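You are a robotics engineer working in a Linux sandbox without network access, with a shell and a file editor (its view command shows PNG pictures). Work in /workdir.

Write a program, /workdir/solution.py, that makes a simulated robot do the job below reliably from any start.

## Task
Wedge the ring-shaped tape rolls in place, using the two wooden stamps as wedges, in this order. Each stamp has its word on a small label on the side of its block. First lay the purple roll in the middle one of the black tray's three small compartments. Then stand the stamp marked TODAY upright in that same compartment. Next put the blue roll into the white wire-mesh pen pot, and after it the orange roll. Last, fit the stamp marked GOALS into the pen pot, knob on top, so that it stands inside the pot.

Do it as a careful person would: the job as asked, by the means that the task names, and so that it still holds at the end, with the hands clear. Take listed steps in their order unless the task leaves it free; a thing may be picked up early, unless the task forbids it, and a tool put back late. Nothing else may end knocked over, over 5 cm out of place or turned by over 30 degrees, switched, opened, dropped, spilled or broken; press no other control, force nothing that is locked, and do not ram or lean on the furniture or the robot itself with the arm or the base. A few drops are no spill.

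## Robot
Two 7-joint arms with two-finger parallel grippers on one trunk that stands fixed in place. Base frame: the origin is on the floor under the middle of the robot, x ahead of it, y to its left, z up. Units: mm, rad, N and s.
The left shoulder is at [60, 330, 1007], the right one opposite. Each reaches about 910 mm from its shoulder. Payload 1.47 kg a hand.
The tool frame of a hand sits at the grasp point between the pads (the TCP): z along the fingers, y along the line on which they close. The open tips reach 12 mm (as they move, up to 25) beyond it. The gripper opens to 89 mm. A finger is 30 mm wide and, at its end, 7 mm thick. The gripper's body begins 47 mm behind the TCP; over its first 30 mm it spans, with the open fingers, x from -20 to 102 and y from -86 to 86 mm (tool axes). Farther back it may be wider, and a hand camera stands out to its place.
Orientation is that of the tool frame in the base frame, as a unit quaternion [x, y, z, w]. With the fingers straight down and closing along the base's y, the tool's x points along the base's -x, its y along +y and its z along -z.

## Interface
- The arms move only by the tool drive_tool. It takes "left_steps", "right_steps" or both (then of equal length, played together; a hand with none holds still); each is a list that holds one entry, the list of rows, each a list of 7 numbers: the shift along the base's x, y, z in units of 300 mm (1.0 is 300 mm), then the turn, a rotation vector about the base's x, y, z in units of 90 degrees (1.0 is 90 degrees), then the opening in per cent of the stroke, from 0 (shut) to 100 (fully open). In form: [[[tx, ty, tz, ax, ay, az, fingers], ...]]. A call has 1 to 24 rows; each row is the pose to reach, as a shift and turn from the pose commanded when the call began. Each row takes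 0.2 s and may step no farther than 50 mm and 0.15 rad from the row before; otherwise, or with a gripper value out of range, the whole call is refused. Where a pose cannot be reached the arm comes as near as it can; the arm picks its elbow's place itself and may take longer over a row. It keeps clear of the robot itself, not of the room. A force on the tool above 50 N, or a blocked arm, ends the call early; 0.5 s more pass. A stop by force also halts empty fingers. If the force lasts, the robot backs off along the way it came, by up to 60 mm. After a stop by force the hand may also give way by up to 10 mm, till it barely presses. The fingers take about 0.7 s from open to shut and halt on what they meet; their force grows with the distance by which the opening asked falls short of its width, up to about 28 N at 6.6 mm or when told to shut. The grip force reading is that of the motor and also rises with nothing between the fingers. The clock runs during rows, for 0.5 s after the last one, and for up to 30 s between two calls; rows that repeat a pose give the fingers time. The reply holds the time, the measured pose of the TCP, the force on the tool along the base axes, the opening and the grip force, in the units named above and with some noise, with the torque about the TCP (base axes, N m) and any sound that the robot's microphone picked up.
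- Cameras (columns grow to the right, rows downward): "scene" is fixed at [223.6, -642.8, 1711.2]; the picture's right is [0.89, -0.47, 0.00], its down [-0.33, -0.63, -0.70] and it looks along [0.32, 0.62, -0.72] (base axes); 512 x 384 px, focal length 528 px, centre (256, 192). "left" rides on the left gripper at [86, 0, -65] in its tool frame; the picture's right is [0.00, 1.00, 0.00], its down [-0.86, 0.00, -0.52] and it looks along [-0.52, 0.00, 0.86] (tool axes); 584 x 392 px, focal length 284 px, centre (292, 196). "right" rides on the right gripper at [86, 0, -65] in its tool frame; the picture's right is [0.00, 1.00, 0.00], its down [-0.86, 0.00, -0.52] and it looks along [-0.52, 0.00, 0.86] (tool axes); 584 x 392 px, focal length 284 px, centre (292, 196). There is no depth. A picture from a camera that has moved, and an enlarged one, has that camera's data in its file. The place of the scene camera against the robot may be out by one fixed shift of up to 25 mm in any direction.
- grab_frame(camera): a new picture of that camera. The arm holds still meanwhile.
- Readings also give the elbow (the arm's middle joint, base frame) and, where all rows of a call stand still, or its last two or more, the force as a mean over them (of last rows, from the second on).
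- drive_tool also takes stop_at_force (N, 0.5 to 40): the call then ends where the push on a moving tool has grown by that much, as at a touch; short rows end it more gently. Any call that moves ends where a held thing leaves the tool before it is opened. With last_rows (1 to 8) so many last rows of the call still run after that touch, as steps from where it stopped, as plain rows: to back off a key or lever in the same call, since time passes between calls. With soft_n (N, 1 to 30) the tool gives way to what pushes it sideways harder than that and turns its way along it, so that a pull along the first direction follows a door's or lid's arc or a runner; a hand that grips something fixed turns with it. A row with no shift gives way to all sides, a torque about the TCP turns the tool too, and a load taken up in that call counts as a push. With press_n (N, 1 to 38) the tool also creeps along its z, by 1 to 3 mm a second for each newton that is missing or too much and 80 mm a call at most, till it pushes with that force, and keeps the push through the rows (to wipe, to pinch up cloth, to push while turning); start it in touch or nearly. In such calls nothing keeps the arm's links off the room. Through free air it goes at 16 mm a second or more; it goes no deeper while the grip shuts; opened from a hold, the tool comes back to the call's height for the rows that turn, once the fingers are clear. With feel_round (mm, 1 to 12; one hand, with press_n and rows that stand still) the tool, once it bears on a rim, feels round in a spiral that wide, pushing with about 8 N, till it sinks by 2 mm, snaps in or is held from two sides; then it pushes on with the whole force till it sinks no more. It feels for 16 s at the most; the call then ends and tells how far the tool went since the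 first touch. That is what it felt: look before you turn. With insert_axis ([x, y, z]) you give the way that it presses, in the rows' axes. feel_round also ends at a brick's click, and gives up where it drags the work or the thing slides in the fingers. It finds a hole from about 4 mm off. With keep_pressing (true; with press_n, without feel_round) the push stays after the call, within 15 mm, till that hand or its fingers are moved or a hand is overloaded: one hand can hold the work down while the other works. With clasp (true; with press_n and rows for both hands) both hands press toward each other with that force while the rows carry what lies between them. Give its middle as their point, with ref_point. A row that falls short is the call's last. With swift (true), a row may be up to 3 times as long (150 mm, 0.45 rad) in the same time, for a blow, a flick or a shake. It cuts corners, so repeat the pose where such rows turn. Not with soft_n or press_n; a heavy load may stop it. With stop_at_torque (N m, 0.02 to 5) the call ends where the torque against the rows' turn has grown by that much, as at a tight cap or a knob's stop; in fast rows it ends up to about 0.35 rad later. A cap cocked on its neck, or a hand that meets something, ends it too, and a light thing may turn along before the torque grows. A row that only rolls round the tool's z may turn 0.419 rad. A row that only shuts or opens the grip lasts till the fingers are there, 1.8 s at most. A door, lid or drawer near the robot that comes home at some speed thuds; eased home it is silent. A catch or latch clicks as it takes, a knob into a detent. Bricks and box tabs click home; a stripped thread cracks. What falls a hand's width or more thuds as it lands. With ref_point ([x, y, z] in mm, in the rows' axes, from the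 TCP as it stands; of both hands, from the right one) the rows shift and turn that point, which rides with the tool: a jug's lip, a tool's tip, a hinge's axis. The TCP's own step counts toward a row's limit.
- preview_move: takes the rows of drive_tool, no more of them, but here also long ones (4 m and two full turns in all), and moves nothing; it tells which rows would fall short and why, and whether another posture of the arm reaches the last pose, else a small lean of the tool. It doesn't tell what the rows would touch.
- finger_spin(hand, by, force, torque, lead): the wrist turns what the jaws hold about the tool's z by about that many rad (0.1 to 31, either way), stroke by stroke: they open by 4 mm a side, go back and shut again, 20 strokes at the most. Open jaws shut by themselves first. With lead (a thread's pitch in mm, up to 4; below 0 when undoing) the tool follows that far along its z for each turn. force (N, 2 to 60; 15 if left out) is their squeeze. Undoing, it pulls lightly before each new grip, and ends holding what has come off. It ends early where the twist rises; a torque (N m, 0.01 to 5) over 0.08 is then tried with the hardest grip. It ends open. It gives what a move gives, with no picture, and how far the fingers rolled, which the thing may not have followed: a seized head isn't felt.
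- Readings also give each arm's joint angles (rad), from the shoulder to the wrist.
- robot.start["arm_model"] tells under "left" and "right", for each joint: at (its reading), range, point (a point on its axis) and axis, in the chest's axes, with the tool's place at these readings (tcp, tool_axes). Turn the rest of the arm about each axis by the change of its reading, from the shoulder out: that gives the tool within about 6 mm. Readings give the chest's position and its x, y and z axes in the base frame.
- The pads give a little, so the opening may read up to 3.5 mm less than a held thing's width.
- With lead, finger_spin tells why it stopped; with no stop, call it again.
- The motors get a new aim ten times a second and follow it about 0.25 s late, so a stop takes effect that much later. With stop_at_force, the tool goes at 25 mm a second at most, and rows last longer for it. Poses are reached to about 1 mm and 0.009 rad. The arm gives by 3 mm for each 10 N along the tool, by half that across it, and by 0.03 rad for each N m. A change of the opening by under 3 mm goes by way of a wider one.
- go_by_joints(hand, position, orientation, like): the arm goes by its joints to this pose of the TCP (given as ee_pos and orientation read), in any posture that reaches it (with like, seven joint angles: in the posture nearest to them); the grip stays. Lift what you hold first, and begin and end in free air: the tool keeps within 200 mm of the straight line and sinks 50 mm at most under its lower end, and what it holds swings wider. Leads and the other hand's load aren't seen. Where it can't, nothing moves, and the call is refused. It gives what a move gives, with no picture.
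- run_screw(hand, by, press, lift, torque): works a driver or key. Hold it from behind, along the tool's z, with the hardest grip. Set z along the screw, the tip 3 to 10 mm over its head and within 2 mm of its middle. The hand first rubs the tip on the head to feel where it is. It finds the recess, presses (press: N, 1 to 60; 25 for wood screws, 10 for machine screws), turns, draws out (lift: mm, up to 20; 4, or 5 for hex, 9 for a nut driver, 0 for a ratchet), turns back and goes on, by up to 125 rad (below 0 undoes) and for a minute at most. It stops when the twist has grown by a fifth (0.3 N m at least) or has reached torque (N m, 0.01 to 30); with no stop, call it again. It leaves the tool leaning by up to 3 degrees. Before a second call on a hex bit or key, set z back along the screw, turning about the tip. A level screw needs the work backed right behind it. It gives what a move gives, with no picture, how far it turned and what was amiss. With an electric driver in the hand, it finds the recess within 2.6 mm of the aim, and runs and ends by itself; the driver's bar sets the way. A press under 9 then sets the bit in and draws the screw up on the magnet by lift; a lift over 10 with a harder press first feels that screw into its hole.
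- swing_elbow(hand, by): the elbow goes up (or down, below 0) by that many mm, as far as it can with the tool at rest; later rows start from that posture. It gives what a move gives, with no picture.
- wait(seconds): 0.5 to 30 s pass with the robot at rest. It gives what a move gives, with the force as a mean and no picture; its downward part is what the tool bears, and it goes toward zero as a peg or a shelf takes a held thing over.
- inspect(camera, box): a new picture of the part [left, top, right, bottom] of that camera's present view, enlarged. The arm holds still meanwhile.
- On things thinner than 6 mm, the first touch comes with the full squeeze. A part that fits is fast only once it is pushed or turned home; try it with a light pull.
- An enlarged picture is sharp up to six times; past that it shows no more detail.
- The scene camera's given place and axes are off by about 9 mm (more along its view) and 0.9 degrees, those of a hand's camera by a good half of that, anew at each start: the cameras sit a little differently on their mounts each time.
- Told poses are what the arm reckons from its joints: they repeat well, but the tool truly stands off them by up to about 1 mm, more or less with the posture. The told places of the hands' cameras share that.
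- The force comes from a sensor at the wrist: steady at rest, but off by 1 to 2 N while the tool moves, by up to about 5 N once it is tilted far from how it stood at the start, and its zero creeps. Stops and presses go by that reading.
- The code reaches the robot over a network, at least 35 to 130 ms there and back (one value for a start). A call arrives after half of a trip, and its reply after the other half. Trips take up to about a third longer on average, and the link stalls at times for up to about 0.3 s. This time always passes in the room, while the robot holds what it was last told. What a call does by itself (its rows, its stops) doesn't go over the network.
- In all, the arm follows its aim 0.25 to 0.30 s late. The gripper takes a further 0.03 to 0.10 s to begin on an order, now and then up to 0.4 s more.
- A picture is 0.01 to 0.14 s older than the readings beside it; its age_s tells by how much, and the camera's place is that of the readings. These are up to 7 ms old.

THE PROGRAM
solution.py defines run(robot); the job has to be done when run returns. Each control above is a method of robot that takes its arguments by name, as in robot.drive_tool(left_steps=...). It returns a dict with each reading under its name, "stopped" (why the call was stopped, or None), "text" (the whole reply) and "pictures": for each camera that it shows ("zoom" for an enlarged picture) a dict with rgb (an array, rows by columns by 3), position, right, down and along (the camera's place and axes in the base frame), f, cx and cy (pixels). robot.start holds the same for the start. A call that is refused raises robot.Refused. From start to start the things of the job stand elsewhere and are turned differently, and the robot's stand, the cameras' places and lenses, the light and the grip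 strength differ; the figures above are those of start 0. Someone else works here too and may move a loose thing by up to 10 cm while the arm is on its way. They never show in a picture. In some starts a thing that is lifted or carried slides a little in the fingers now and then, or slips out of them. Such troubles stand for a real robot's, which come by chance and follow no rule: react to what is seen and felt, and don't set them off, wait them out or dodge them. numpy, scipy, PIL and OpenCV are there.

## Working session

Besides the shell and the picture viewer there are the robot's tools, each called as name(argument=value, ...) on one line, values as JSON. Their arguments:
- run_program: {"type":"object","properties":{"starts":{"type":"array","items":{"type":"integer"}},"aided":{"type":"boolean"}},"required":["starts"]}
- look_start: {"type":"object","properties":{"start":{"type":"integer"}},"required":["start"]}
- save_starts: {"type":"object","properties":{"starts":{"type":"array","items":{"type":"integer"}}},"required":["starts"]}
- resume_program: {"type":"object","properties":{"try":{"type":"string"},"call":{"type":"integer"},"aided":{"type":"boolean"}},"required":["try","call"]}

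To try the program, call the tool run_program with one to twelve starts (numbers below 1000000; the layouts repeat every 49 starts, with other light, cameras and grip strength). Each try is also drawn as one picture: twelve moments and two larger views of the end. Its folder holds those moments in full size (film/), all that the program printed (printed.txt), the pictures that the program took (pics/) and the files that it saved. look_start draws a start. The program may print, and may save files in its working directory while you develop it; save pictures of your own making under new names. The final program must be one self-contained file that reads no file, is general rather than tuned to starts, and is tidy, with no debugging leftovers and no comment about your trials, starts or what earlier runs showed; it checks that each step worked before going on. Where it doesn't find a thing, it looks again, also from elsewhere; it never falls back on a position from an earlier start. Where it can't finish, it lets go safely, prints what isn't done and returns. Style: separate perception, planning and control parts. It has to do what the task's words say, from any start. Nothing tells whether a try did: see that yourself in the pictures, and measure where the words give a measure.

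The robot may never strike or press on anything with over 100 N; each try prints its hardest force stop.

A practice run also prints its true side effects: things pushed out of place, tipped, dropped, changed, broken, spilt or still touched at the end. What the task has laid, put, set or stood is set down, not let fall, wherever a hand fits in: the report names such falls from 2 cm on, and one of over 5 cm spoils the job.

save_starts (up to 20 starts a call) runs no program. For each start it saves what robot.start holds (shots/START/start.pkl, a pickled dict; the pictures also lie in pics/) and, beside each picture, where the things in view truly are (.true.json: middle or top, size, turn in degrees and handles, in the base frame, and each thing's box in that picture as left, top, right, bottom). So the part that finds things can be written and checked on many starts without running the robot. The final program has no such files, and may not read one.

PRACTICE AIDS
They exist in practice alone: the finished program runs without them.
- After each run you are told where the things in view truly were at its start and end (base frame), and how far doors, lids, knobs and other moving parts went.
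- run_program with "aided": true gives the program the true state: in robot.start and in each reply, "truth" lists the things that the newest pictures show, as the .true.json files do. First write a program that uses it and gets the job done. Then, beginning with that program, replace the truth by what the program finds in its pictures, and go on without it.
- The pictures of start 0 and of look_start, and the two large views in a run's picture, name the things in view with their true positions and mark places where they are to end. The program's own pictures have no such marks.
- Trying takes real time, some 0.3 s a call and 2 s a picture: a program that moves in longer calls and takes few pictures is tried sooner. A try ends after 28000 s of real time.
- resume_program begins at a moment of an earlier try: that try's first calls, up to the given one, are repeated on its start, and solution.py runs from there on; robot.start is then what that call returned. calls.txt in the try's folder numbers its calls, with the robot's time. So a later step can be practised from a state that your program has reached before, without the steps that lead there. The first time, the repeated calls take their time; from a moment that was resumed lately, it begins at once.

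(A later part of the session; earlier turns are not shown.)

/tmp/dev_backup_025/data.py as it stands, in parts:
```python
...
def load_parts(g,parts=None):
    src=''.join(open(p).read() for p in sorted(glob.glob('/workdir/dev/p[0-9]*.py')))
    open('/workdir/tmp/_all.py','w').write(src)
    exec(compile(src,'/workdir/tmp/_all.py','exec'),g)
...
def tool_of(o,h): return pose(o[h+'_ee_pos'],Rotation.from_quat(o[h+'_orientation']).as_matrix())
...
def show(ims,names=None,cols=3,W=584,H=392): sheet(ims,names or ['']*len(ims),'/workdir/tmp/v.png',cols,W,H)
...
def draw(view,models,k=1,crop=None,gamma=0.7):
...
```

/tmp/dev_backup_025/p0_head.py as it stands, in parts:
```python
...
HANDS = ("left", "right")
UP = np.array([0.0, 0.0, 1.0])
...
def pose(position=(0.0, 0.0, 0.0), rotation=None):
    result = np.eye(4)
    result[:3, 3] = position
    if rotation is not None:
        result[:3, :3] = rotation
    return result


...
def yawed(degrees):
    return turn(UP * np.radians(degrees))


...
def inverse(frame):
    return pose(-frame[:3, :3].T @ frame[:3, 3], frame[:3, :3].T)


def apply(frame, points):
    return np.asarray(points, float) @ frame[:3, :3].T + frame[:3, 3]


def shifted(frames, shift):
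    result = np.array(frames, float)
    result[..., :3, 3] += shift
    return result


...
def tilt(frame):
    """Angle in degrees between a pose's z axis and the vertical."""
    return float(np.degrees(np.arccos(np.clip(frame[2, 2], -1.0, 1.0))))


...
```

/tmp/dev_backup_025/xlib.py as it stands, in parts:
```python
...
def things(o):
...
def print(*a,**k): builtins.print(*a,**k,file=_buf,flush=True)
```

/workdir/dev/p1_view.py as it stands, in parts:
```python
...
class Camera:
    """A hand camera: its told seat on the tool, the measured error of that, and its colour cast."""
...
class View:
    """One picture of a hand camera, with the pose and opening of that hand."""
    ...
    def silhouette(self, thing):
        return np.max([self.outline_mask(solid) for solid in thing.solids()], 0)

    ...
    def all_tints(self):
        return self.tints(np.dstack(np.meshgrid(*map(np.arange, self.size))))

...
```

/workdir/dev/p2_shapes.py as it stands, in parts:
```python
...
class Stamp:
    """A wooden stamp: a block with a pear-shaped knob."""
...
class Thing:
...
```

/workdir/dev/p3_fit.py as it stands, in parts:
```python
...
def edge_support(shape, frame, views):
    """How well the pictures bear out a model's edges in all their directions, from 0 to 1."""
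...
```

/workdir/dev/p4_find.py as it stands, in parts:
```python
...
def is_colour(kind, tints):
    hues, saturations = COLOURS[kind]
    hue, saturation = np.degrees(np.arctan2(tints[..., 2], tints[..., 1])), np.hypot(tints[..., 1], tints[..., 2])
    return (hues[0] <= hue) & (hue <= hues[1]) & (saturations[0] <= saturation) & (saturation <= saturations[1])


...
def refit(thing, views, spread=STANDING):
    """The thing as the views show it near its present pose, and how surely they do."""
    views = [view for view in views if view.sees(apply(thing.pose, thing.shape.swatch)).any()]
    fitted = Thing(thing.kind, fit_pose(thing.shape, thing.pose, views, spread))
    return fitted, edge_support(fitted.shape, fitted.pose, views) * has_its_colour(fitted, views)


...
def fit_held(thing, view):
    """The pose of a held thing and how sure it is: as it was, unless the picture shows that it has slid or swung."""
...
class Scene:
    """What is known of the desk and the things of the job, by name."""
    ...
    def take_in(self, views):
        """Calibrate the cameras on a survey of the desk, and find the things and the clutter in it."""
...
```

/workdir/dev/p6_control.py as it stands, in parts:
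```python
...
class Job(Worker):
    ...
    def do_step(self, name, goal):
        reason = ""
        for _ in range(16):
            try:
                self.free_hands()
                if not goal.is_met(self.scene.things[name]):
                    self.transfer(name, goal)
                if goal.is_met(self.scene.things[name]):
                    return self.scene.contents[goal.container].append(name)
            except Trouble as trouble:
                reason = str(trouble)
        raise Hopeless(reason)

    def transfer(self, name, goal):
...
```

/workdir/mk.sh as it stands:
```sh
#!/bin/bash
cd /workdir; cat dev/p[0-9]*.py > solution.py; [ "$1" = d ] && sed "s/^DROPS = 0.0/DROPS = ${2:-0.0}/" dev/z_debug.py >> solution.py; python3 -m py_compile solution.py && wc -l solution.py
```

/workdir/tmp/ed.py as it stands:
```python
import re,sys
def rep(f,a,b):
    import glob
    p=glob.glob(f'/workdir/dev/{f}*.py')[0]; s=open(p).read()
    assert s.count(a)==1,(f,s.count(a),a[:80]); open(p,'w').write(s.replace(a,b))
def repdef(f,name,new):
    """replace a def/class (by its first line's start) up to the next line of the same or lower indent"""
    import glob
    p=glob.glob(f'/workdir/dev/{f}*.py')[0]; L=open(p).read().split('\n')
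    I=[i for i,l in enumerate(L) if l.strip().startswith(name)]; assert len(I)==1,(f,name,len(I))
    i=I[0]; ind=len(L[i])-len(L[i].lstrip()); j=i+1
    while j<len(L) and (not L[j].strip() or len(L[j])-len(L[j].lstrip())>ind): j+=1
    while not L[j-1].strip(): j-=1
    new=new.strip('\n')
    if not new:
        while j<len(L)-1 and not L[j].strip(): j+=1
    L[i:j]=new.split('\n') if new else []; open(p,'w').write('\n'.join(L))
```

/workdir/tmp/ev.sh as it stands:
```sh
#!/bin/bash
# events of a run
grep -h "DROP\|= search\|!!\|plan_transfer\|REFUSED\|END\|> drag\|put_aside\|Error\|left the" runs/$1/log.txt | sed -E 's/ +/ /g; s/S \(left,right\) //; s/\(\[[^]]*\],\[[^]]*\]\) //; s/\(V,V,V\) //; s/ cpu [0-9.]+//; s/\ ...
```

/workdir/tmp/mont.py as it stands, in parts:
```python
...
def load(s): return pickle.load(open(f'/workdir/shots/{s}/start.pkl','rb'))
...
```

run_program(starts=[80,81,82,85,87,88])

```text
start 80: the program ran to its end; ended at 894 s after 378 calls; force stops 0; side effects: none; picture: runs/026_start80/film.png
truly, at the start (base frame, mm): washi tape roll middle [576.0, -169.0, 760.0], turned 160.0 degrees; tray top [596.0, -66.0, 754.0], turned 1.0 degrees; rubber stamp middle [535.0, -294.0, 789.0], turned -161.0 degrees; washi tape roll middle [382.0, 211.0, 757.0], turned 38.0 degrees; pen pot middle [762.0, 210.0, 799.0], turned -94.0 degrees; washi tape roll middle [383.0, 563.0, 755.0], turned -166.0 degrees; rubber stamp middle [427.0, -314.0, 789.0], turned -140.0 degrees; pen pot top [762.0, 210.0, 754.0], turned -94.0 degrees; drawer tray middle [594.0, 7.0, 767.0], turned 1.0 degrees
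truly, at the end (base frame, mm): washi tape roll middle [571.0, -66.0, 764.0], turned 162.0 degrees; tray top [594.0, -65.0, 754.0], turned 1.0 degrees; rubber stamp middle [607.0, -66.0, 793.0], turned 91.0 degrees; washi tape roll middle [762.0, 209.0, 761.0], turned 2.0 degrees; pen pot middle [762.0, 209.0, 799.0], turned -95.0 degrees; rubber stamp middle [762.0, 209.0, 818.0], turned -135.0 degrees
truly, parts that move: pink sticker book cover turns from 0 (shut) to 180 (open) degrees: -0 at the start, -0 to -0 on the way, -0 at the end; key ring turns from 0 (shut) to 120 (open) degrees: -3.5 at the start, -3.5 to -3.5 on the way, -3.5 at the end; zip pull turns from 0 (shut) to 25 (open) degrees: -5.5 at the start, -5.5 to -5.5 on the way, -5.5 at the end; white memo book cover turns from 0 (shut) to 180 (open) degrees: -0 at the start, -0 to -0 on the way, -0 at the end; yellow notebook cover turns from 0 (shut) to 180 (open) degrees: 0 at the start, 0 to 0 on the way, 0 at the end; grey notebook cover turns from 0 (shut) to 180 (open) degrees: -0 at the start, -0 to -0 on the way, -0 at the end

start 81: the program ran to its end; ended at 272 s after 148 calls; force stops 0; side effects: none; picture: runs/026_start81/film.png
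truly, at the start (base frame, mm): washi tape roll middle [646.0, -228.0, 760.0], turned -154.0 degrees; tray top [502.0, -17.0, 754.0], turned -86.0 degrees; rubber stamp middle [391.0, -328.0, 789.0], turned -112.0 degrees; washi tape roll middle [402.0, 234.0, 757.0], turned -147.0 degrees; pen pot middle [782.0, 118.0, 799.0], turned -148.0 degrees; washi tape roll middle [495.0, 522.0, 755.0], turned 123.0 degrees; rubber stamp middle [540.0, -350.0, 789.0], turned 91.0 degrees; pen pot top [782.0, 118.0, 754.0], turned -148.0 degrees; drawer tray middle [575.0, -12.0, 767.0], turned -86.0 degrees
truly, at the end (base frame, mm): washi tape roll middle [503.0, -39.0, 764.0], turned -137.0 degrees; tray top [502.0, -17.0, 754.0], turned -86.0 degrees; rubber stamp middle [501.0, -3.0, 793.0], turned -176.0 degrees; washi tape roll middle [741.0, 51.0, 761.0], turned -114.0 degrees; pen pot middle [742.0, 51.0, 799.0], turned -150.0 degrees; washi tape roll middle [741.0, 52.0, 774.0], turned 119.0 degrees; rubber stamp middle [742.0, 51.0, 818.0], turned 166.0 degrees; pen pot top [742.0, 51.0, 754.0], turned -150.0 degrees
truly, parts that move: pink sticker book cover turns from 0 (shut) to 180 (open) degrees: -0 at the start, -0 to -0 on the way, -0 at the end; key ring turns from 0 (shut) to 120 (open) degrees: -3.5 at the start, -3.5 to -3.5 on the way, -3.5 at the end; zip pull turns from 0 (shut) to 25 (open) degrees: -5.5 at the start, -5.5 to -5.5 on the way, -5.5 at the end; lobster clasp turns from 0 (shut) to 110 (open) degrees: -1.4 at the start, -1.4 to -1.4 on the way, -1.4 at the end; white memo book cover turns from 0 (shut) to 180 (open) degrees: -0 at the start, -0 to -0 on the way, -0 at the end; black sticker album cover turns from 0 (shut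) to 180 (open) degrees: -0 at the start, -0 to -0 on the way, -0 at the end; yellow notebook cover turns from 0 (shut) to 180 (open) degrees: 0 at the start, 0 to 0 on the way, 0 at the end; grey notebook cover turns from 0 (shut) to 180 (open) degrees: -0 at the start, -0 to -0 on the way, -0 at the end

start 82: the program ran to its end; ended at 287 s after 160 calls; force stops 0; side effects: none; picture: runs/026_start82/film.png
truly, at the start (base frame, mm): washi tape roll middle [707.0, -227.0, 760.0], turned 73.0 degrees; tray top [676.0, 67.0, 754.0], turned 158.0 degrees; rubber stamp middle [557.0, -473.0, 789.0], turned -52.0 degrees; washi tape roll middle [536.0, 267.0, 757.0], turned 147.0 degrees; pen pot middle [639.0, 272.0, 799.0], turned 87.0 degrees; washi tape roll middle [609.0, 516.0, 755.0], turned -19.0 degrees; rubber stamp middle [719.0, -312.0, 789.0], turned 55.0 degrees; pen pot top [639.0, 272.0, 754.0], turned 87.0 degrees; drawer tray middle [648.0, 0.0, 767.0], turned 158.0 degrees
truly, at the end (base frame, mm): washi tape roll middle [655.0, 76.0, 764.0], turned 34.0 degrees; tray top [676.0, 67.0, 754.0], turned 158.0 degrees; rubber stamp middle [688.0, 63.0, 793.0], turned 68.0 degrees; washi tape roll middle [640.0, 272.0, 761.0], turned 163.0 degrees; pen pot middle [640.0, 272.0, 799.0], turned 87.0 degrees; washi tape roll middle [639.0, 272.0, 774.0], turned -20.0 degrees; rubber stamp middle [639.0, 271.0, 818.0], turned 135.0 degrees; pen pot top [640.0, 272.0, 754.0], turned 87.0 degrees
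truly, parts that move: pink sticker book cover turns from 0 (shut) to 180 (open) degrees: -0 at the start, -0 to -0 on the way, -0 at the end; key ring turns from 0 (shut) to 120 (open) degrees: -3.5 at the start, -3.5 to -3.5 on the way, -3.5 at the end; zip pull turns from 0 (shut) to 25 (open) degrees: -5.5 at the start, -5.5 to -5.5 on the way, -5.5 at the end; white memo book cover turns from 0 (shut) to 180 (open) degrees: -0 at the start, -0 to -0 on the way, -0 at the end; black sticker album cover turns from 0 (shut) to 180 (open) degrees: -0 at the start, -0 to -0 on the way, -0 at the end; yellow notebook cover turns from 0 (shut) to 180 (open) degrees: 0 at the start, 0 to 0 on the way, 0 at the end; grey notebook cover turns from 0 (shut) to 180 (open) degrees: -0 at the start, -0 to -0 on the way, -0 at the end

start 85: the program ran to its end; ended at 268 s after 137 calls; force stops 0; side effects: none; picture: runs/026_start85/film.png
truly, at the start (base frame, mm): washi tape roll middle [600.0, -240.0, 760.0], turned 63.0 degrees; tray top [854.0, -8.0, 754.0], turned 82.0 degrees; rubber stamp middle [455.0, -388.0, 789.0], turned 69.0 degrees; washi tape roll middle [469.0, 173.0, 757.0], turned 149.0 degrees; pen pot middle [608.0, 332.0, 799.0], turned -5.0 degrees; washi tape roll middle [464.0, 336.0, 755.0], turned 5.0 degrees; rubber stamp middle [460.0, -148.0, 789.0], turned -90.0 degrees; pen pot top [608.0, 332.0, 754.0], turned -5.0 degrees
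truly, at the end (base frame, mm): washi tape roll middle [858.0, 16.0, 764.0], turned 176.0 degrees; tray top [854.0, -7.0, 754.0], turned 82.0 degrees; rubber stamp middle [854.0, -21.0, 793.0], turned 172.0 degrees; pen pot middle [608.0, 332.0, 799.0], turned -5.0 degrees; rubber stamp middle [608.0, 332.0, 818.0], turned -90.0 degrees; pen pot top [608.0, 332.0, 754.0], turned -5.0 degrees
truly, parts that move: pink sticker book cover turns from 0 (shut) to 180 (open) degrees: -0 at the start, -0 to -0 on the way, -0 at the end; key ring turns from 0 (shut) to 120 (open) degrees: -3.5 at the start, -3.5 to -3.5 on the way, -3.5 at the end; zip pull turns from 0 (shut) to 25 (open) degrees: -5.5 at the start, -5.5 to -5.5 on the way, -5.5 at the end; white memo book cover turns from 0 (shut) to 180 (open) degrees: -0 at the start, -0 to -0 on the way, -0 at the end; yellow notebook cover turns from 0 (shut) to 180 (open) degrees: 0 at the start, 0 to 0 on the way, 0 at the end; grey notebook cover turns from 0 (shut) to 180 (open) degrees: -0 at the start, -0 to -0 on the way, -0 at the end

start 87: the program ran to its end; ended at 281 s after 150 calls; force stops 0; side effects: none; picture: runs/026_start87/film.png
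truly, at the start (base frame, mm): washi tape roll middle [744.0, -328.0, 760.0], turned -168.0 degrees; tray top [693.0, -24.0, 754.0], turned 158.0 degrees; rubber stamp middle [647.0, -402.0, 789.0], turned 69.0 degrees; washi tape roll middle [673.0, 215.0, 757.0], turned -93.0 degrees; pen pot middle [641.0, 391.0, 799.0], turned -101.0 degrees; washi tape roll middle [544.0, 350.0, 755.0], turned -14.0 degrees; rubber stamp middle [599.0, -581.0, 789.0], turned -154.0 degrees; pen pot top [641.0, 391.0, 754.0], turned -101.0 degrees
truly, at the end (base frame, mm): washi tape roll middle [670.0, -16.0, 764.0], turned -113.0 degrees; tray top [691.0, -25.0, 754.0], turned 159.0 degrees; rubber stamp middle [704.0, -30.0, 793.0], turned 69.0 degrees; pen pot middle [641.0, 391.0, 799.0], turned -102.0 degrees; rubber stamp middle [641.0, 390.0, 818.0], turned -135.0 degrees; pen pot top [641.0, 391.0, 754.0], turned -102.0 degrees
truly, parts that move: yellow notebook cover turns from 0 (shut) to 180 (open) degrees: 0 at the start, 0 to 0 on the way, 0 at the end; zip pull turns from 0 (shut) to 25 (open) degrees: -5.5 at the start, -5.5 to -5.5 on the way, -5.5 at the end; white memo book cover turns from 0 (shut) to 180 (open) degrees: -0 at the start, -0 to -0 on the way, -0 at the end; grey notebook cover turns from 0 (shut) to 180 (open) degrees: -0 at the start, -0 to -0 on the way, -0 at the end; black sticker album cover turns from 0 (shut) to 180 (open) degrees: -0 at the start, -0 to -0 on the way, -0 at the end; pink sticker book cover turns from 0 (shut) to 180 (open) degrees: -0 at the start, -0 to -0 on the way, -0 at the end

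start 88: the program ran to its end; ended at 280 s after 136 calls; force stops 0; side effects: none; picture: runs/026_start88/film.png
truly, at the start (base frame, mm): washi tape roll middle [522.0, -182.0, 760.0], turned -148.0 degrees; tray top [467.0, 100.0, 754.0], turned 154.0 degrees; rubber stamp middle [576.0, -274.0, 789.0], turned 111.0 degrees; washi tape roll middle [441.0, 291.0, 757.0], turned -36.0 degrees; pen pot middle [698.0, 213.0, 799.0], turned 78.0 degrees; washi tape roll middle [433.0, 473.0, 755.0], turned -179.0 degrees; rubber stamp middle [322.0, -281.0, 789.0], turned -125.0 degrees; pen pot top [698.0, 213.0, 754.0], turned 78.0 degrees; drawer tray middle [435.0, 34.0, 767.0], turned 154.0 degrees
truly, at the end (base frame, mm): washi tape roll middle [444.0, 111.0, 764.0], turned 157.0 degrees; tray top [465.0, 100.0, 754.0], turned 154.0 degrees; rubber stamp middle [476.0, 95.0, 793.0], turned -115.0 degrees; washi tape roll middle [698.0, 211.0, 761.0], turned -34.0 degrees; pen pot middle [698.0, 212.0, 799.0], turned 78.0 degrees; rubber stamp middle [698.0, 212.0, 818.0], turned -120.0 degrees; pen pot top [698.0, 212.0, 754.0], turned 78.0 degrees; index card middle [548.0, 460.0, 750.0], its own corners [[511.0, 512.0, 750.0], [511.0, 407.0, 750.0], [585.0, 407.0, 750.0], [585.0, 512.0, 750.0]], 100% lying open
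truly, parts that move: pink sticker book cover turns from 0 (shut) to 180 (open) degrees: -0 at the start, -0 to -0 on the way, -0 at the end; zip pull turns from 0 (shut) to 25 (open) degrees: -5.5 at the start, -5.5 to -5.5 on the way, -5.5 at the end; key ring turns from 0 (shut) to 120 (open) degrees: -3.5 at the start, -3.5 to -3.5 on the way, -3.5 at the end; lobster clasp turns from 0 (shut) to 110 (open) degrees: -1.4 at the start, -1.4 to -1.4 on the way, -1.4 at the end; white memo book cover turns from 0 (shut) to 180 (open) degrees: -0 at the start, -0 to -0 on the way, -0 at the end; yellow notebook cover turns from 0 (shut) to 180 (open) degrees: 0 at the start, 0 to 0 on the way, 0 at the end; flowered planner strap turns from 0 (shut) to 90 (open) degrees: -0 at the start, -0 to -0 on the way, -0 at the end; grey notebook cover turns from 0 (shut) to 180 (open) degrees: -0 at the start, -0 to -0 on the way, -0 at the end
```

```bash
cd /workdir && ls runs/026_start80 runs/026_start80/film | head -40; cat runs/026_start8*/printed.txt; head -5 runs/026_start80/calls.txt | cut -c1-300; grep -n -i -E "left the tool|thud|stopped" runs/026_start80/calls.txt | cut -c1-220 | head -40
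```

```text
runs/026_start80:
calls.txt
film
film.png
pics
printed.txt
solution.py

runs/026_start80/film:
00_0s.png
01_25s.png
02_80s.png
03_106s.png
04_138s.png
05_193s.png
06_249s.png
07_378s.png
08_477s.png
09_592s.png
10_840s.png
11_894s.png
1 3.5 s go_by_joints
2 6.9 s go_by_joints
3 8.8 s go_by_joints
4 8.8 s grab_frame
5 10.4 s go_by_joints
```

View /workdir/runs/026_start80/film.png

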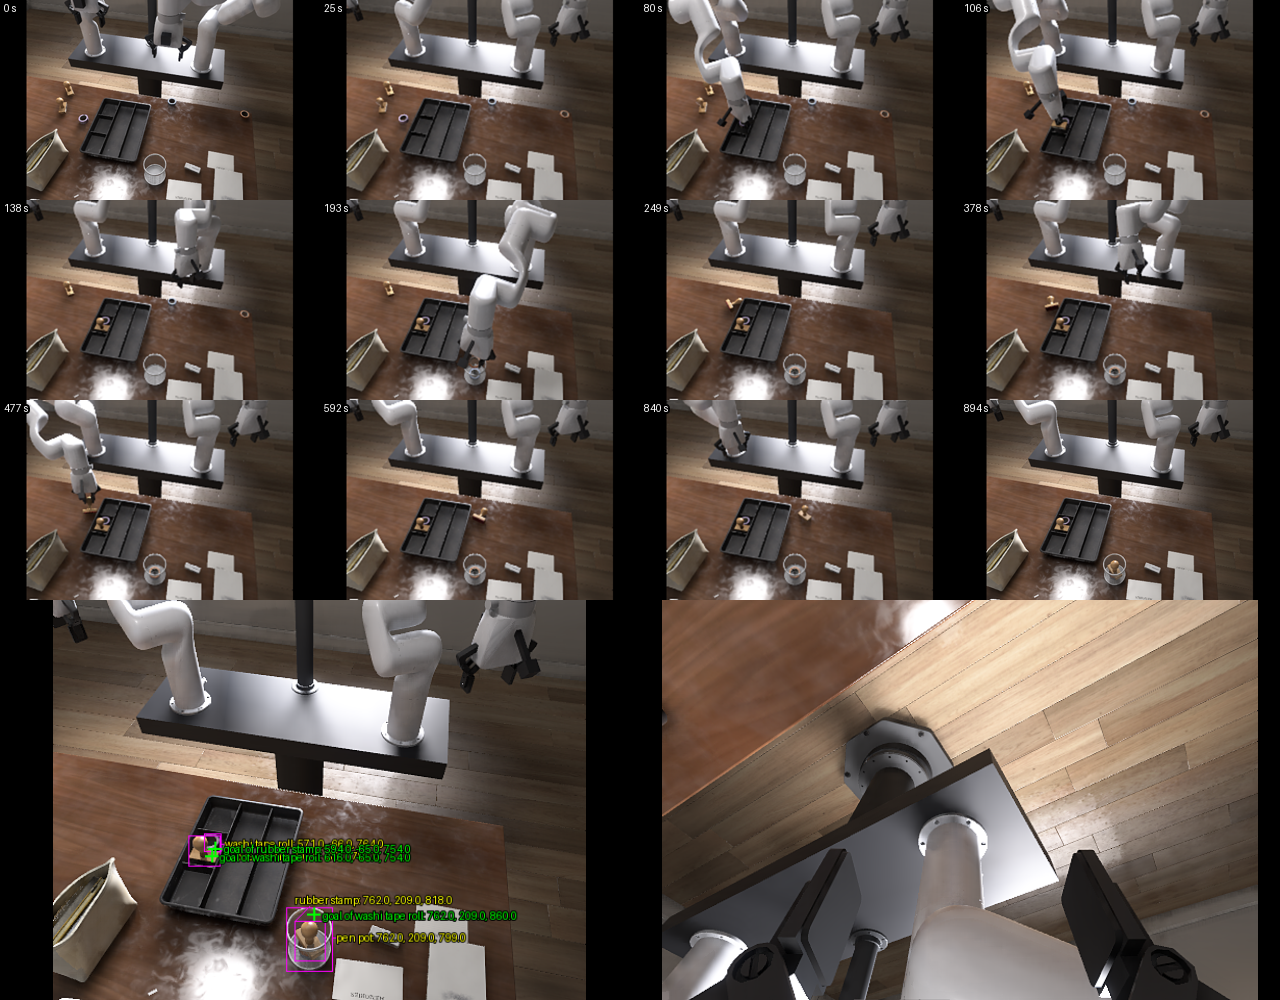

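```bash
cd /workdir/tmp && cat > e52.py <<'EOF'
from ed import *
rep('p6','''                reason = str(trouble)
''','''                reason = str(trouble)
                print("Trying again:", reason)
''')
EOF
python3 e52.py && cd .. && ./mk.sh d
```

```text
2333 solution.py
```

run_program(starts=[80], aided=true)

```text
start 80: the program ran to its end; ended at 331 s after 163 calls; force stops 0; side effects: none; picture: runs/027_start80/film.png
truly, at the start (base frame, mm): washi tape roll middle [576.0, -169.0, 760.0], turned 160.0 degrees; tray top [596.0, -66.0, 754.0], turned 1.0 degrees; rubber stamp middle [535.0, -294.0, 789.0], turned -161.0 degrees; washi tape roll middle [382.0, 211.0, 757.0], turned 38.0 degrees; pen pot middle [762.0, 210.0, 799.0], turned -94.0 degrees; washi tape roll middle [383.0, 563.0, 755.0], turned -166.0 degrees; rubber stamp middle [427.0, -314.0, 789.0], turned -140.0 degrees; pen pot top [762.0, 210.0, 754.0], turned -94.0 degrees; drawer tray middle [594.0, 7.0, 767.0], turned 1.0 degrees
truly, at the end (base frame, mm): washi tape roll middle [570.0, -67.0, 764.0], turned -123.0 degrees; tray top [594.0, -66.0, 754.0], turned 1.0 degrees; rubber stamp middle [606.0, -65.0, 793.0], turned 91.0 degrees; washi tape roll middle [761.0, 209.0, 761.0], turned 2.0 degrees; pen pot middle [761.0, 209.0, 799.0], turned -94.0 degrees; rubber stamp middle [762.0, 209.0, 818.0], turned -120.0 degrees
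truly, parts that move: pink sticker book cover turns from 0 (shut) to 180 (open) degrees: -0 at the start, -0 to -0 on the way, -0 at the end; key ring turns from 0 (shut) to 120 (open) degrees: -3.5 at the start, -3.5 to -3.5 on the way, -3.5 at the end; zip pull turns from 0 (shut) to 25 (open) degrees: -5.5 at the start, -5.5 to -5.5 on the way, -5.5 at the end; white memo book cover turns from 0 (shut) to 180 (open) degrees: -0 at the start, -0 to -0 on the way, -0 at the end; yellow notebook cover turns from 0 (shut) to 180 (open) degrees: 0 at the start, 0 to 0 on the way, 0 at the end; grey notebook cover turns from 0 (shut) to 180 (open) degrees: -0 at the start, -0 to -0 on the way, -0 at the end
Trying again: the orange thing slipped out
Trying again: the orange thing slipped out
```

```bash
cd /workdir && tmp/ev.sh 027_start80 220
```

```text
 41.6 c28 = plan_transfer purple RollInCell -> T(4.2 right w42+15 [576.0 -169.1 778.8 y-30 l-0 r0] RollInCell)
 99.2 c49 = plan_transfer TODAY StampInCell -> T(0.6 right w31+15 [534.7 -295.8 815.5 y65 l-0 r-0] StampInCell)
 133.6 c71 = plan_transfer blue RollInPot -> T(3.9 left w42+15 [379.3 208.2 779.5 y45 l10 r0] RollInPot)
 184.8 c92 = plan_transfer orange RollInPot -> T(4.7 left w42+15 [379.4 563.9 777.5 y-15 l10 r0] RollInPot) 
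 203.5 c100 . drive l 23 [645.2 308.7 899.4 y-15 l10 r0] w 0.0 F [-0.5, -1.4, -1.0] q -0.2 0.3 0.2 1.9 -0.1 0.8 -0.2 STOP stopped in row 20 (left hand): the held thing left the tool; the commanded pose is now the ['stopp
 203.5 c100 !! Trouble the orange thing slipped out
 214.0 c106 = search orange -> ((0.80,orange[566.8 373.2 749.0 y0.0 t0.0]),(0.80,orange[566.9 373.3 749.0 y-98.0 t0.0]),(0.18,orange[670.8 120.5 761.3 y101.0 t43.1]),..5) ERR [-0.2 0.2 -1. ]
 214.0 c106 = plan_transfer orange RollInPot -> T(4.2 left w42+15 [563.7 370.1 777.5 y45 l10 r0] RollInPot) 
 228.3 c113 . drive l 12 [644.2 316.5 900.0 y33 l10 r-0] w 0.0 F [-0.3, -0.9, -0.9] q -0.0 0.3 0.1 1.8 -0.2 0.8 0.7 STOP stopped in row 7 (left hand): the held thing left the tool; the commanded pose is now the ['stopped
 228.3 c113 !! Trouble the orange thing slipped out
 241.6 c120 = search orange -> ((0.78,orange[568.3 372.1 749.0 y-64.3 t0.0]),(0.77,orange[568.1 372.4 749.0 y-0.0 t0.0]),(0.04,orange[568.3 228.3 789.8 y116.4 t89.8]),..5) ERR [ 0.3 1.1 -1. ]
 241.6 c120 = plan_transfer orange RollInPot -> T(4.4 left w42+15 [565.0 369.3 777.5 y41 l10 r0] RollInPot) 
 267.5 c135 = plan_transfer GOALS StampInPot -> T(3.2 left w31+15 [425.6 -314.1 815.4 y-50 l10 r0] StampInPot)
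 330.9 c163 END [] 
```

```bash
cd /workdir && ls runs/026_start80/pics | wc -l; ls runs/026_start80/pics | tail -30 | tr '\n' ' '; awk '$2>200' runs/026_start80/calls.txt | awk '{printf "%s:%s:%s ", $1,$2,substr($4,1,2)}' | fold -w 220
```

```text
244
371_right.json 371_right.png 373_right.json 373_right.png 375_right.json 375_right.png 378_right.json 378_right.png 382_right.json 382_right.png 385_right.json 385_right.png 393_right.json 393_right.png 395_right.json 395_right.png 396_zoom.json 396_zoom.png 403_left.json 403_left.png 405_left.json 405_left.png 409_left.json 409_left.png 411_left.json 411_left.png 422_left.json 422_left.png 425_left.json 425_left.png 104:200.4:dr 105:200.5:gr 106:207.2:dr 107:208.6:dr 108:208.6:gr 109:209.4:dr 110:209.5:gr 111:211.9:dr 112:213.1:dr 113:214.3:dr 114:214.4:gr 115:217.8:dr 116:220.7:dr 117:220.7:gr 118:223.4:dr 119:223.5:gr 120:227.4:dr
 121:227.5:gr 122:236.0:dr 123:237.4:dr 124:237.5:gr 125:240.0:dr 126:240.0:gr 127:245.5:dr 128:249.2:dr 129:254.6:dr 130:259.0:dr 131:259.0:gr 132:282.7:dr 133:286.3:dr 134:291.8:dr 135:296.7:dr 136:296.8:gr 137:299.6:d
r 138:300.9:dr 139:302.3:dr 140:302.4:gr 141:306.3:dr 142:306.3:gr 143:307.6:dr 144:308.6:dr 145:312.1:dr 146:314.1:dr 147:315.5:dr 148:317.1:dr 149:319.4:dr 150:322.6:dr 151:322.7:gr 152:325.0:dr 153:325.1:gr 154:329.0:
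dr 155:329.0:gr 156:337.3:dr 157:337.3:gr 158:339.4:dr 159:339.5:gr 160:344.9:dr 161:349.3:dr 162:354.7:dr 163:357.8:dr 164:357.9:gr 165:369.6:dr 166:372.8:dr 167:378.2:dr 168:383.4:dr 169:383.5:gr 170:386.3:dr 171:387.5
:dr 172:388.6:dr 173:388.7:gr 174:393.7:dr 175:393.7:gr 176:401.4:dr 177:404.9:dr 178:407.3:dr 179:408.2:dr 180:409.4:dr 181:411.8:dr 182:414.7:dr 183:414.7:gr 184:417.5:dr 185:417.6:gr 186:421.1:dr 187:421.1:gr 188:427.
4:dr 189:427.5:gr 190:429.8:dr 191:429.9:gr 192:432.4:dr 193:432.4:gr 194:444.6:dr 195:450.0:dr 196:455.0:dr 197:455.1:gr 198:458.1:dr 199:459.4:dr 200:460.8:dr 201:460.9:gr 202:465.5:dr 203:465.6:gr 204:473.4:dr 205:476
.6:dr 206:479.2:dr 207:480.2:dr 208:481.4:dr 209:483.8:dr 210:486.4:dr 211:486.5:gr 212:489.1:dr 213:489.2:gr 214:492.1:dr 215:492.1:gr 216:497.3:dr 217:497.4:gr 218:499.7:dr 219:499.7:gr 220:502.6:dr 221:502.6:gr 222:51
3.4:dr 223:516.6:dr 224:522.0:dr 225:526.8:dr 226:526.9:gr 227:527.7:dr 228:527.8:gr 229:530.6:dr 230:532.0:dr 231:533.1:dr 232:533.2:gr 233:541.9:dr 234:542.0:gr 235:550.9:dr 236:553.7:dr 237:554.8:dr 238:555.8:dr 239:5
57.0:dr 240:559.4:dr 241:562.5:dr 242:562.5:gr 243:565.3:dr 244:565.4:gr 245:569.0:dr 246:569.0:gr 247:575.5:dr 248:575.5:gr 249:578.1:dr 250:578.1:gr 251:580.6:dr 252:580.7:gr 253:588.5:dr 254:592.3:go 255:596.5:go 256:
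596.5:gr 257:598.2:go 258:598.3:gr 259:600.5:go 260:600.5:gr 261:602.8:go 262:602.9:gr 263:605.6:go 264:605.7:gr 265:609.8:go 266:609.9:gr 267:612.6:go 268:614.3:go 269:614.3:gr 270:616.7:go 271:616.8:gr 272:618.9:go 273
:619.0:gr 274:621.3:go 275:621.3:gr 276:624.1:go 277:624.1:gr 278:628.4:go 279:628.4:gr 280:631.1:go 281:645.4:dr 282:648.0:dr 283:648.0:gr 284:651.1:dr 285:651.2:gr 286:653.7:dr 287:653.8:gr 288:668.5:dr 289:674.2:dr 29
0:679.5:dr 291:679.6:gr 292:682.6:dr 293:682.7:gr 294:688.2:dr 295:689.2:dr 296:689.2:gr 297:692.0:dr 298:692.0:gr 299:698.4:dr 300:698.5:gr 301:702.2:dr 302:702.2:gr 303:707.7:dr 304:712.1:dr 305:716.8:dr 306:716.9:gr 3
07:731.2:dr 308:736.9:dr 309:742.1:dr 310:742.1:gr 311:745.2:dr 312:746.5:dr 313:748.0:dr 314:748.0:gr 315:752.9:dr 316:752.9:gr 317:761.4:dr 318:765.2:dr 319:765.2:gr 320:767.9:dr 321:767.9:gr 322:770.9:dr 323:770.9:gr 
324:778.0:dr 325:778.0:gr 326:780.4:dr 327:780.4:gr 328:783.1:dr 329:783.2:gr 330:798.0:dr 331:798.1:gr 332:800.9:dr 333:802.1:dr 334:803.2:dr 335:803.3:gr 336:814.7:dr 337:815.5:dr 338:815.5:gr 339:816.8:dr 340:817.6:dr
 341:819.0:dr 342:820.5:dr 343:821.7:dr 344:824.1:dr 345:828.7:dr 346:828.8:gr 347:832.6:dr 348:832.6:gr 349:832.9:in 350:840.4:dr 351:845.6:dr 352:846.8:dr 353:852.1:dr 354:853.7:dr 355:853.8:gr 356:854.6:dr 357:854.6:g
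r 358:857.2:dr 359:858.4:dr 360:859.8:dr 361:859.8:gr 362:863.4:dr 363:863.4:gr 364:864.9:dr 365:866.3:dr 366:867.3:dr 367:868.7:dr 368:870.0:dr 369:873.3:dr 370:874.8:dr 371:875.9:dr 372:878.3:dr 373:880.6:dr 374:880.7:
gr 375:885.0:dr 376:885.0:gr 377:890.7:dr 378:894.3:dr 
```

```bash
cd /workdir && python3 - <<'EOF'
import glob,cv2,numpy as np,os
F=sorted(glob.glob('runs/026_start80/pics/*.png'))
F=[f for f in F if 118<=int(os.path.basename(f)[:3])<=292 or 330<=int(os.path.basename(f)[:3])<=385]
print(len(F))
F=[f for f in F if not (292<int(os.path.basename(f)[:3])<330)]
ims=[]
for f in F:
    im=cv2.resize(cv2.imread(f),(219,147),interpolation=cv2.INTER_AREA); cv2.putText(im,os.path.basename(f)[:5],(2,14),0,0.5,(0,255,255),1); ims.append(im)
c=8
while len(ims)%c: ims.append(np.zeros_like(ims[0]))
cv2.imwrite('tmp/v.png',np.vstack([np.hstack(ims[i:i+c]) for i in range(0,len(ims),c)]))
EOF
```

```text
68
```

View /workdir/tmp/v.png

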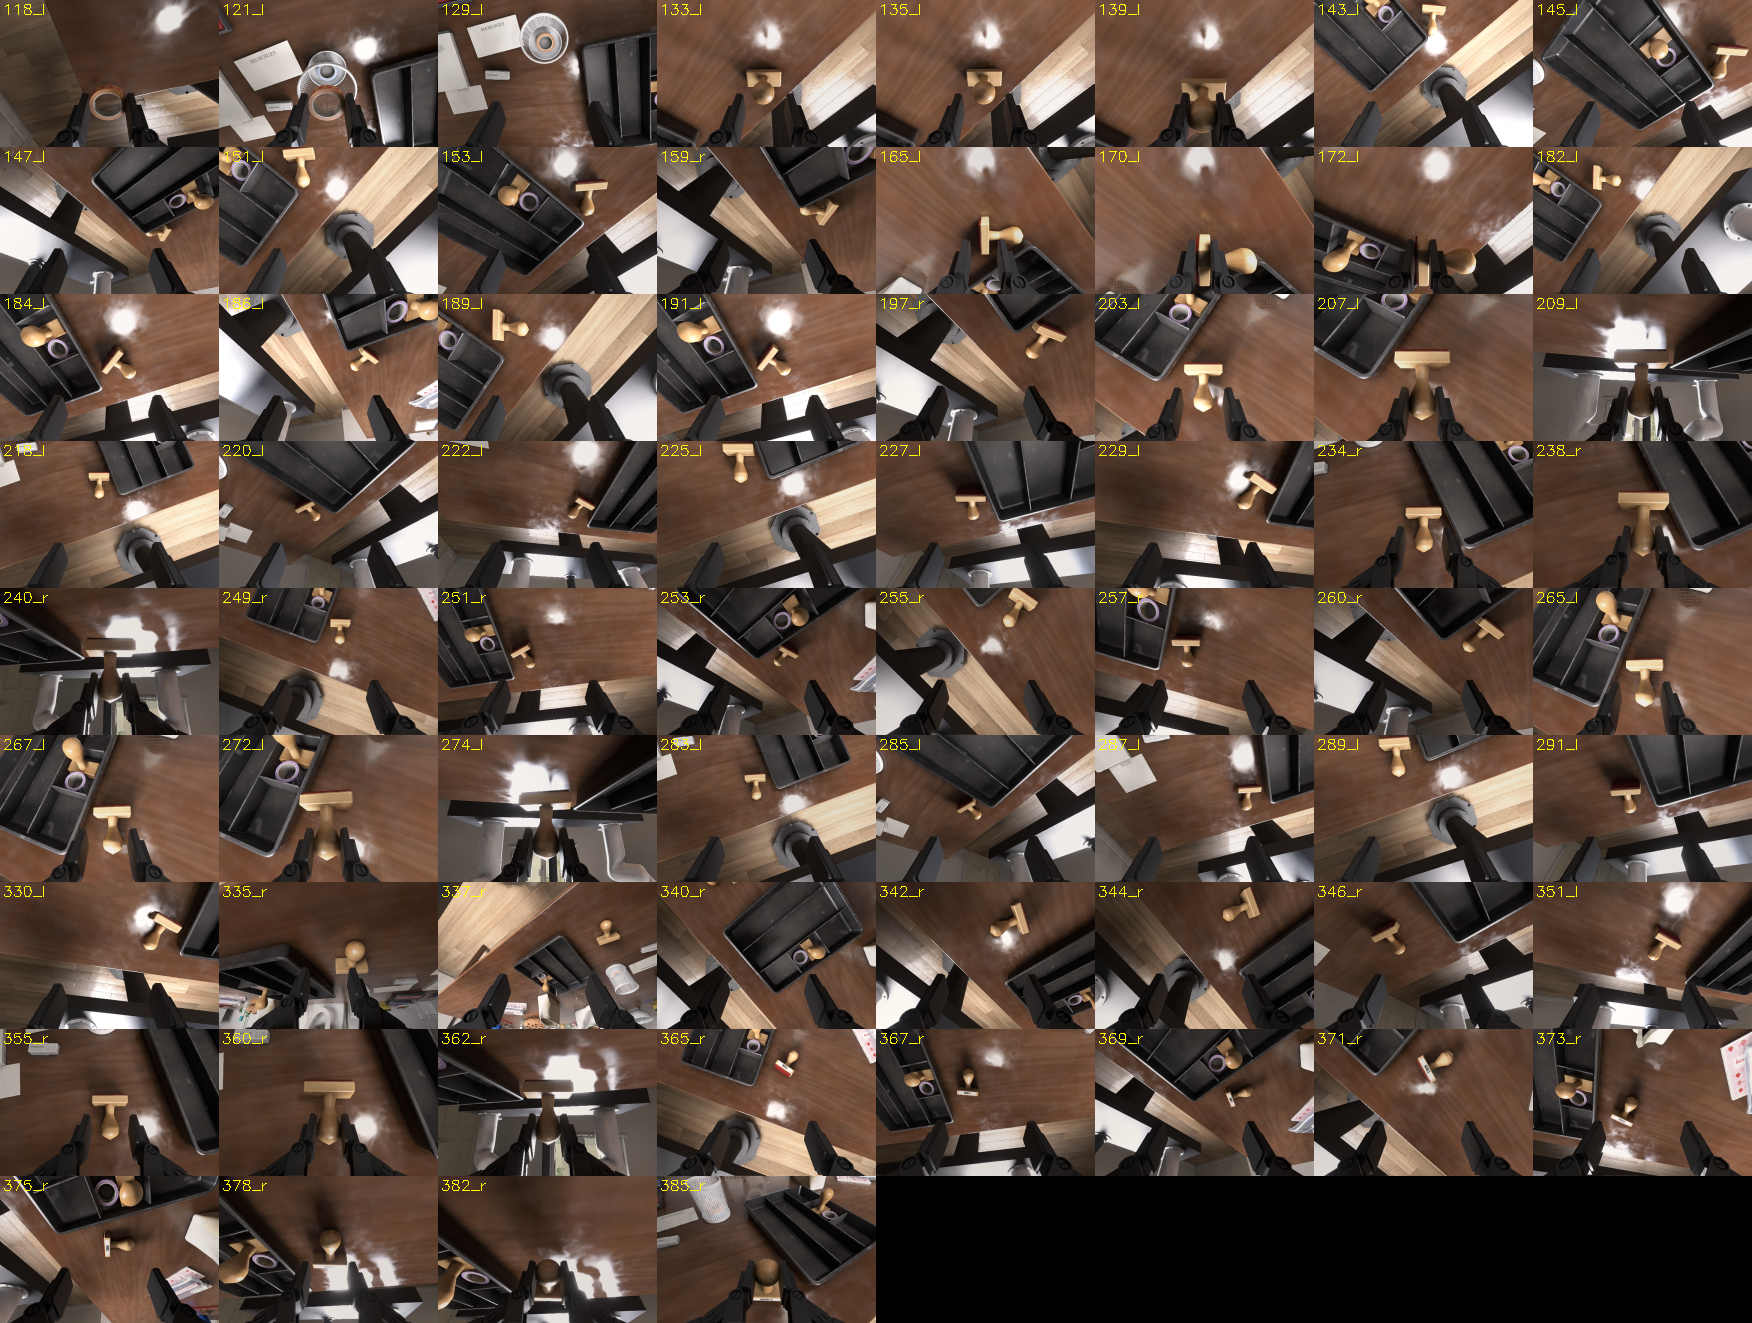

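save_starts(starts=[80])

```text
shots/80: start.pkl, pics/000_scene.true.json, pics/000_right.true.json, pics/000_left.true.json
```

```bash
cd /workdir && cat runs/026_start80/pics/209_left.json; ls runs/026_start80/pics | head -40 | grep png | tr '\n' ' '
```

```text
{"position": [600.7, 211.9, 830.2], "right": [0.258, -0.966, -0.0185], "down": [-0.226, -0.079, 0.971], "along": [-0.9394, -0.2463, -0.2386], "f": 283.6, "cx": 292.0, "cy": 196.0, "age_s": 0.126}000_left.png 000_right.png 000_scene.png 005_right.png 007_right.png 010_right.png 012_right.png 015_right.png 017_right.png 021_left.png 023_left.png 025_left.png 028_left.png 030_left.png 033_left.png 038_right.png 043_right.png 045_right.png 057_right.png 059_right.png 
```

```bash
cd /workdir && cat > tmp/w21.py <<'EOF'
import sys,json; sys.path.insert(0,'/workdir/dev')
from data import *
st=pickle.load(open('/workdir/shots/80/start.pkl','rb'))
R='/workdir/runs/026_start80/pics/'
C={h:Camera(st['pictures'][h],tool_of(st,h)) for h in HANDS}
def vw(n,opening):
    f=glob.glob(R+'%03d_*.png'%n)[0]; h=f.split('_')[-1][:-4]; pic=json.load(open(f[:-4]+'.json')); pic['rgb']=cv2.imread(f)[...,::-1]
    axes=np.stack([pic['right'],pic['down'],pic['along']],1)
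    tool=pose(pic['position'],Rotation.from_matrix(axes).as_matrix())@inverse(C[h].seat)
    return View(pic,C[h],tool,opening)
S=Scene(); S.take_in([vw(n,88.9) for n in (5,7,10,12,15,17,21,23,25,28,30,33)])
print({n:t.pose[:3,3] for n,t in S.things.items()})
ims=[];out={}
for a,b,c in ((203,207,209),(234,238,240),(267,272,274),(355,360,362),(378,382,385)):
    va=vw(a,46.); vb=vw(b,30.4); vc=vw(c,30.4)
    # the lying stamp from the approach view
    best=(0,None)
    for yaw in range(0,360,20):
        for lying in (Stamp().lying,):
            k=apply(va.tool,[0,0,0])-UP*55+va.tool[:3,2]*12; k[2]=S.desk.height+15.5
            T=pose(rotation=yawed(yaw))@lying; T[:3,3]+=k-apply(T,UP*60.8)
            th,s=refit(Thing('stamp',T),[va],np.array([30,30,1,.1,.1,.5]))
            if s>best[0]: best=(s,th)
    th=best[1]; load=inverse(shifted(vb.tool,-UP*24))@th.pose
    p,s1=fit_held(Thing('stamp',vb.tool@load),vb); load=inverse(vb.tool)@p
    g=Thing('stamp',vc.tool@load); p2,s2=fit_held(g,vc)
    tints=vc.all_tints(); wood=is_colour("stamp", tints) | is_colour("rubber", tints) | (vc.glare > 0); cov=vc.silhouette(g)*vc.clear>0
    print(c,'lying %.2f lifted %.2f'%(best[0],s1),'guess tilt %.1f edge %.2f wood %.2f'%(tilt(g.pose),edge_support(g.shape,g.pose,[vc]),wood[cov].mean()),'fit tilt %.1f sure %.2f edge %.2f'%(tilt(p2),s2,edge_support(g.shape,p2,[vc])),'tint',np.median(tints[cov],0),vc.tool[:3,3],np.degrees(np.arctan2(vc.tool[2,0],-vc.tool[2,2])))
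    ims+= [draw(vb,[(g.shape,p)],2,(apply(p,UP*30),584,392)),draw(vc,[(g.shape,g.pose)],2,(apply(g.pose,UP*30),584,392)),draw(vc,[(g.shape,p2)],2,(apply(g.pose,UP*30),584,392))]
    out[c]=(vc,g)
show(ims[:12])
EOF
python3 tmp/w21.py
```

```text
{'tray': array([593.61,   7.28, 748.52]), 'pot': array([761.27, 210.23, 748.53]), 'purple': array([ 576.19, -168.7 ,  748.52]), 'blue': array([382.16, 211.67, 748.51]), 'orange': array([383.4 , 563.67, 748.52]), 'TODAY': array([ 426.52, -314.26,  748.53]), 'GOALS': array([ 534.55, -294.22,  748.53])}
209 lying 0.90 lifted 0.83 guess tilt 0.5 edge 0.81 wood 0.47 fit tilt 0.5 sure 0.39 edge 0.81 tint [4.39 0.23 0.24] [497.82 183.97 845.79] -44.98540866073022
240 lying 0.68 lifted 0.04 guess tilt 68.0 edge 0.13 wood 0.15 fit tilt 68.0 sure 0.01 edge 0.13 tint [4.5  0.02 0.02] [ 503.87 -173.14  845.39] -42.79519556044453
274 lying 0.51 lifted 0.60 guess tilt 23.0 edge 0.50 wood 0.43 fit tilt 23.0 sure 0.21 edge 0.50 tint [4.44 0.21 0.2 ] [497.77 184.75 847.03] -41.84158173398566
362 lying 0.87 lifted 0.83 guess tilt 0.6 edge 0.78 wood 0.34 fit tilt 0.6 sure 0.19 edge 0.78 tint [4.31 0.22 0.2 ] [ 505.77 -172.48  844.41] -44.63039664195514
385 lying 0.66 lifted 0.64 guess tilt 1.3 edge 0.77 wood 0.97 fit tilt 1.3 sure 0.77 edge 0.77 tint [4.59 0.26 0.4 ] [466.09 200.13 839.09] 68.32025567094963
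```

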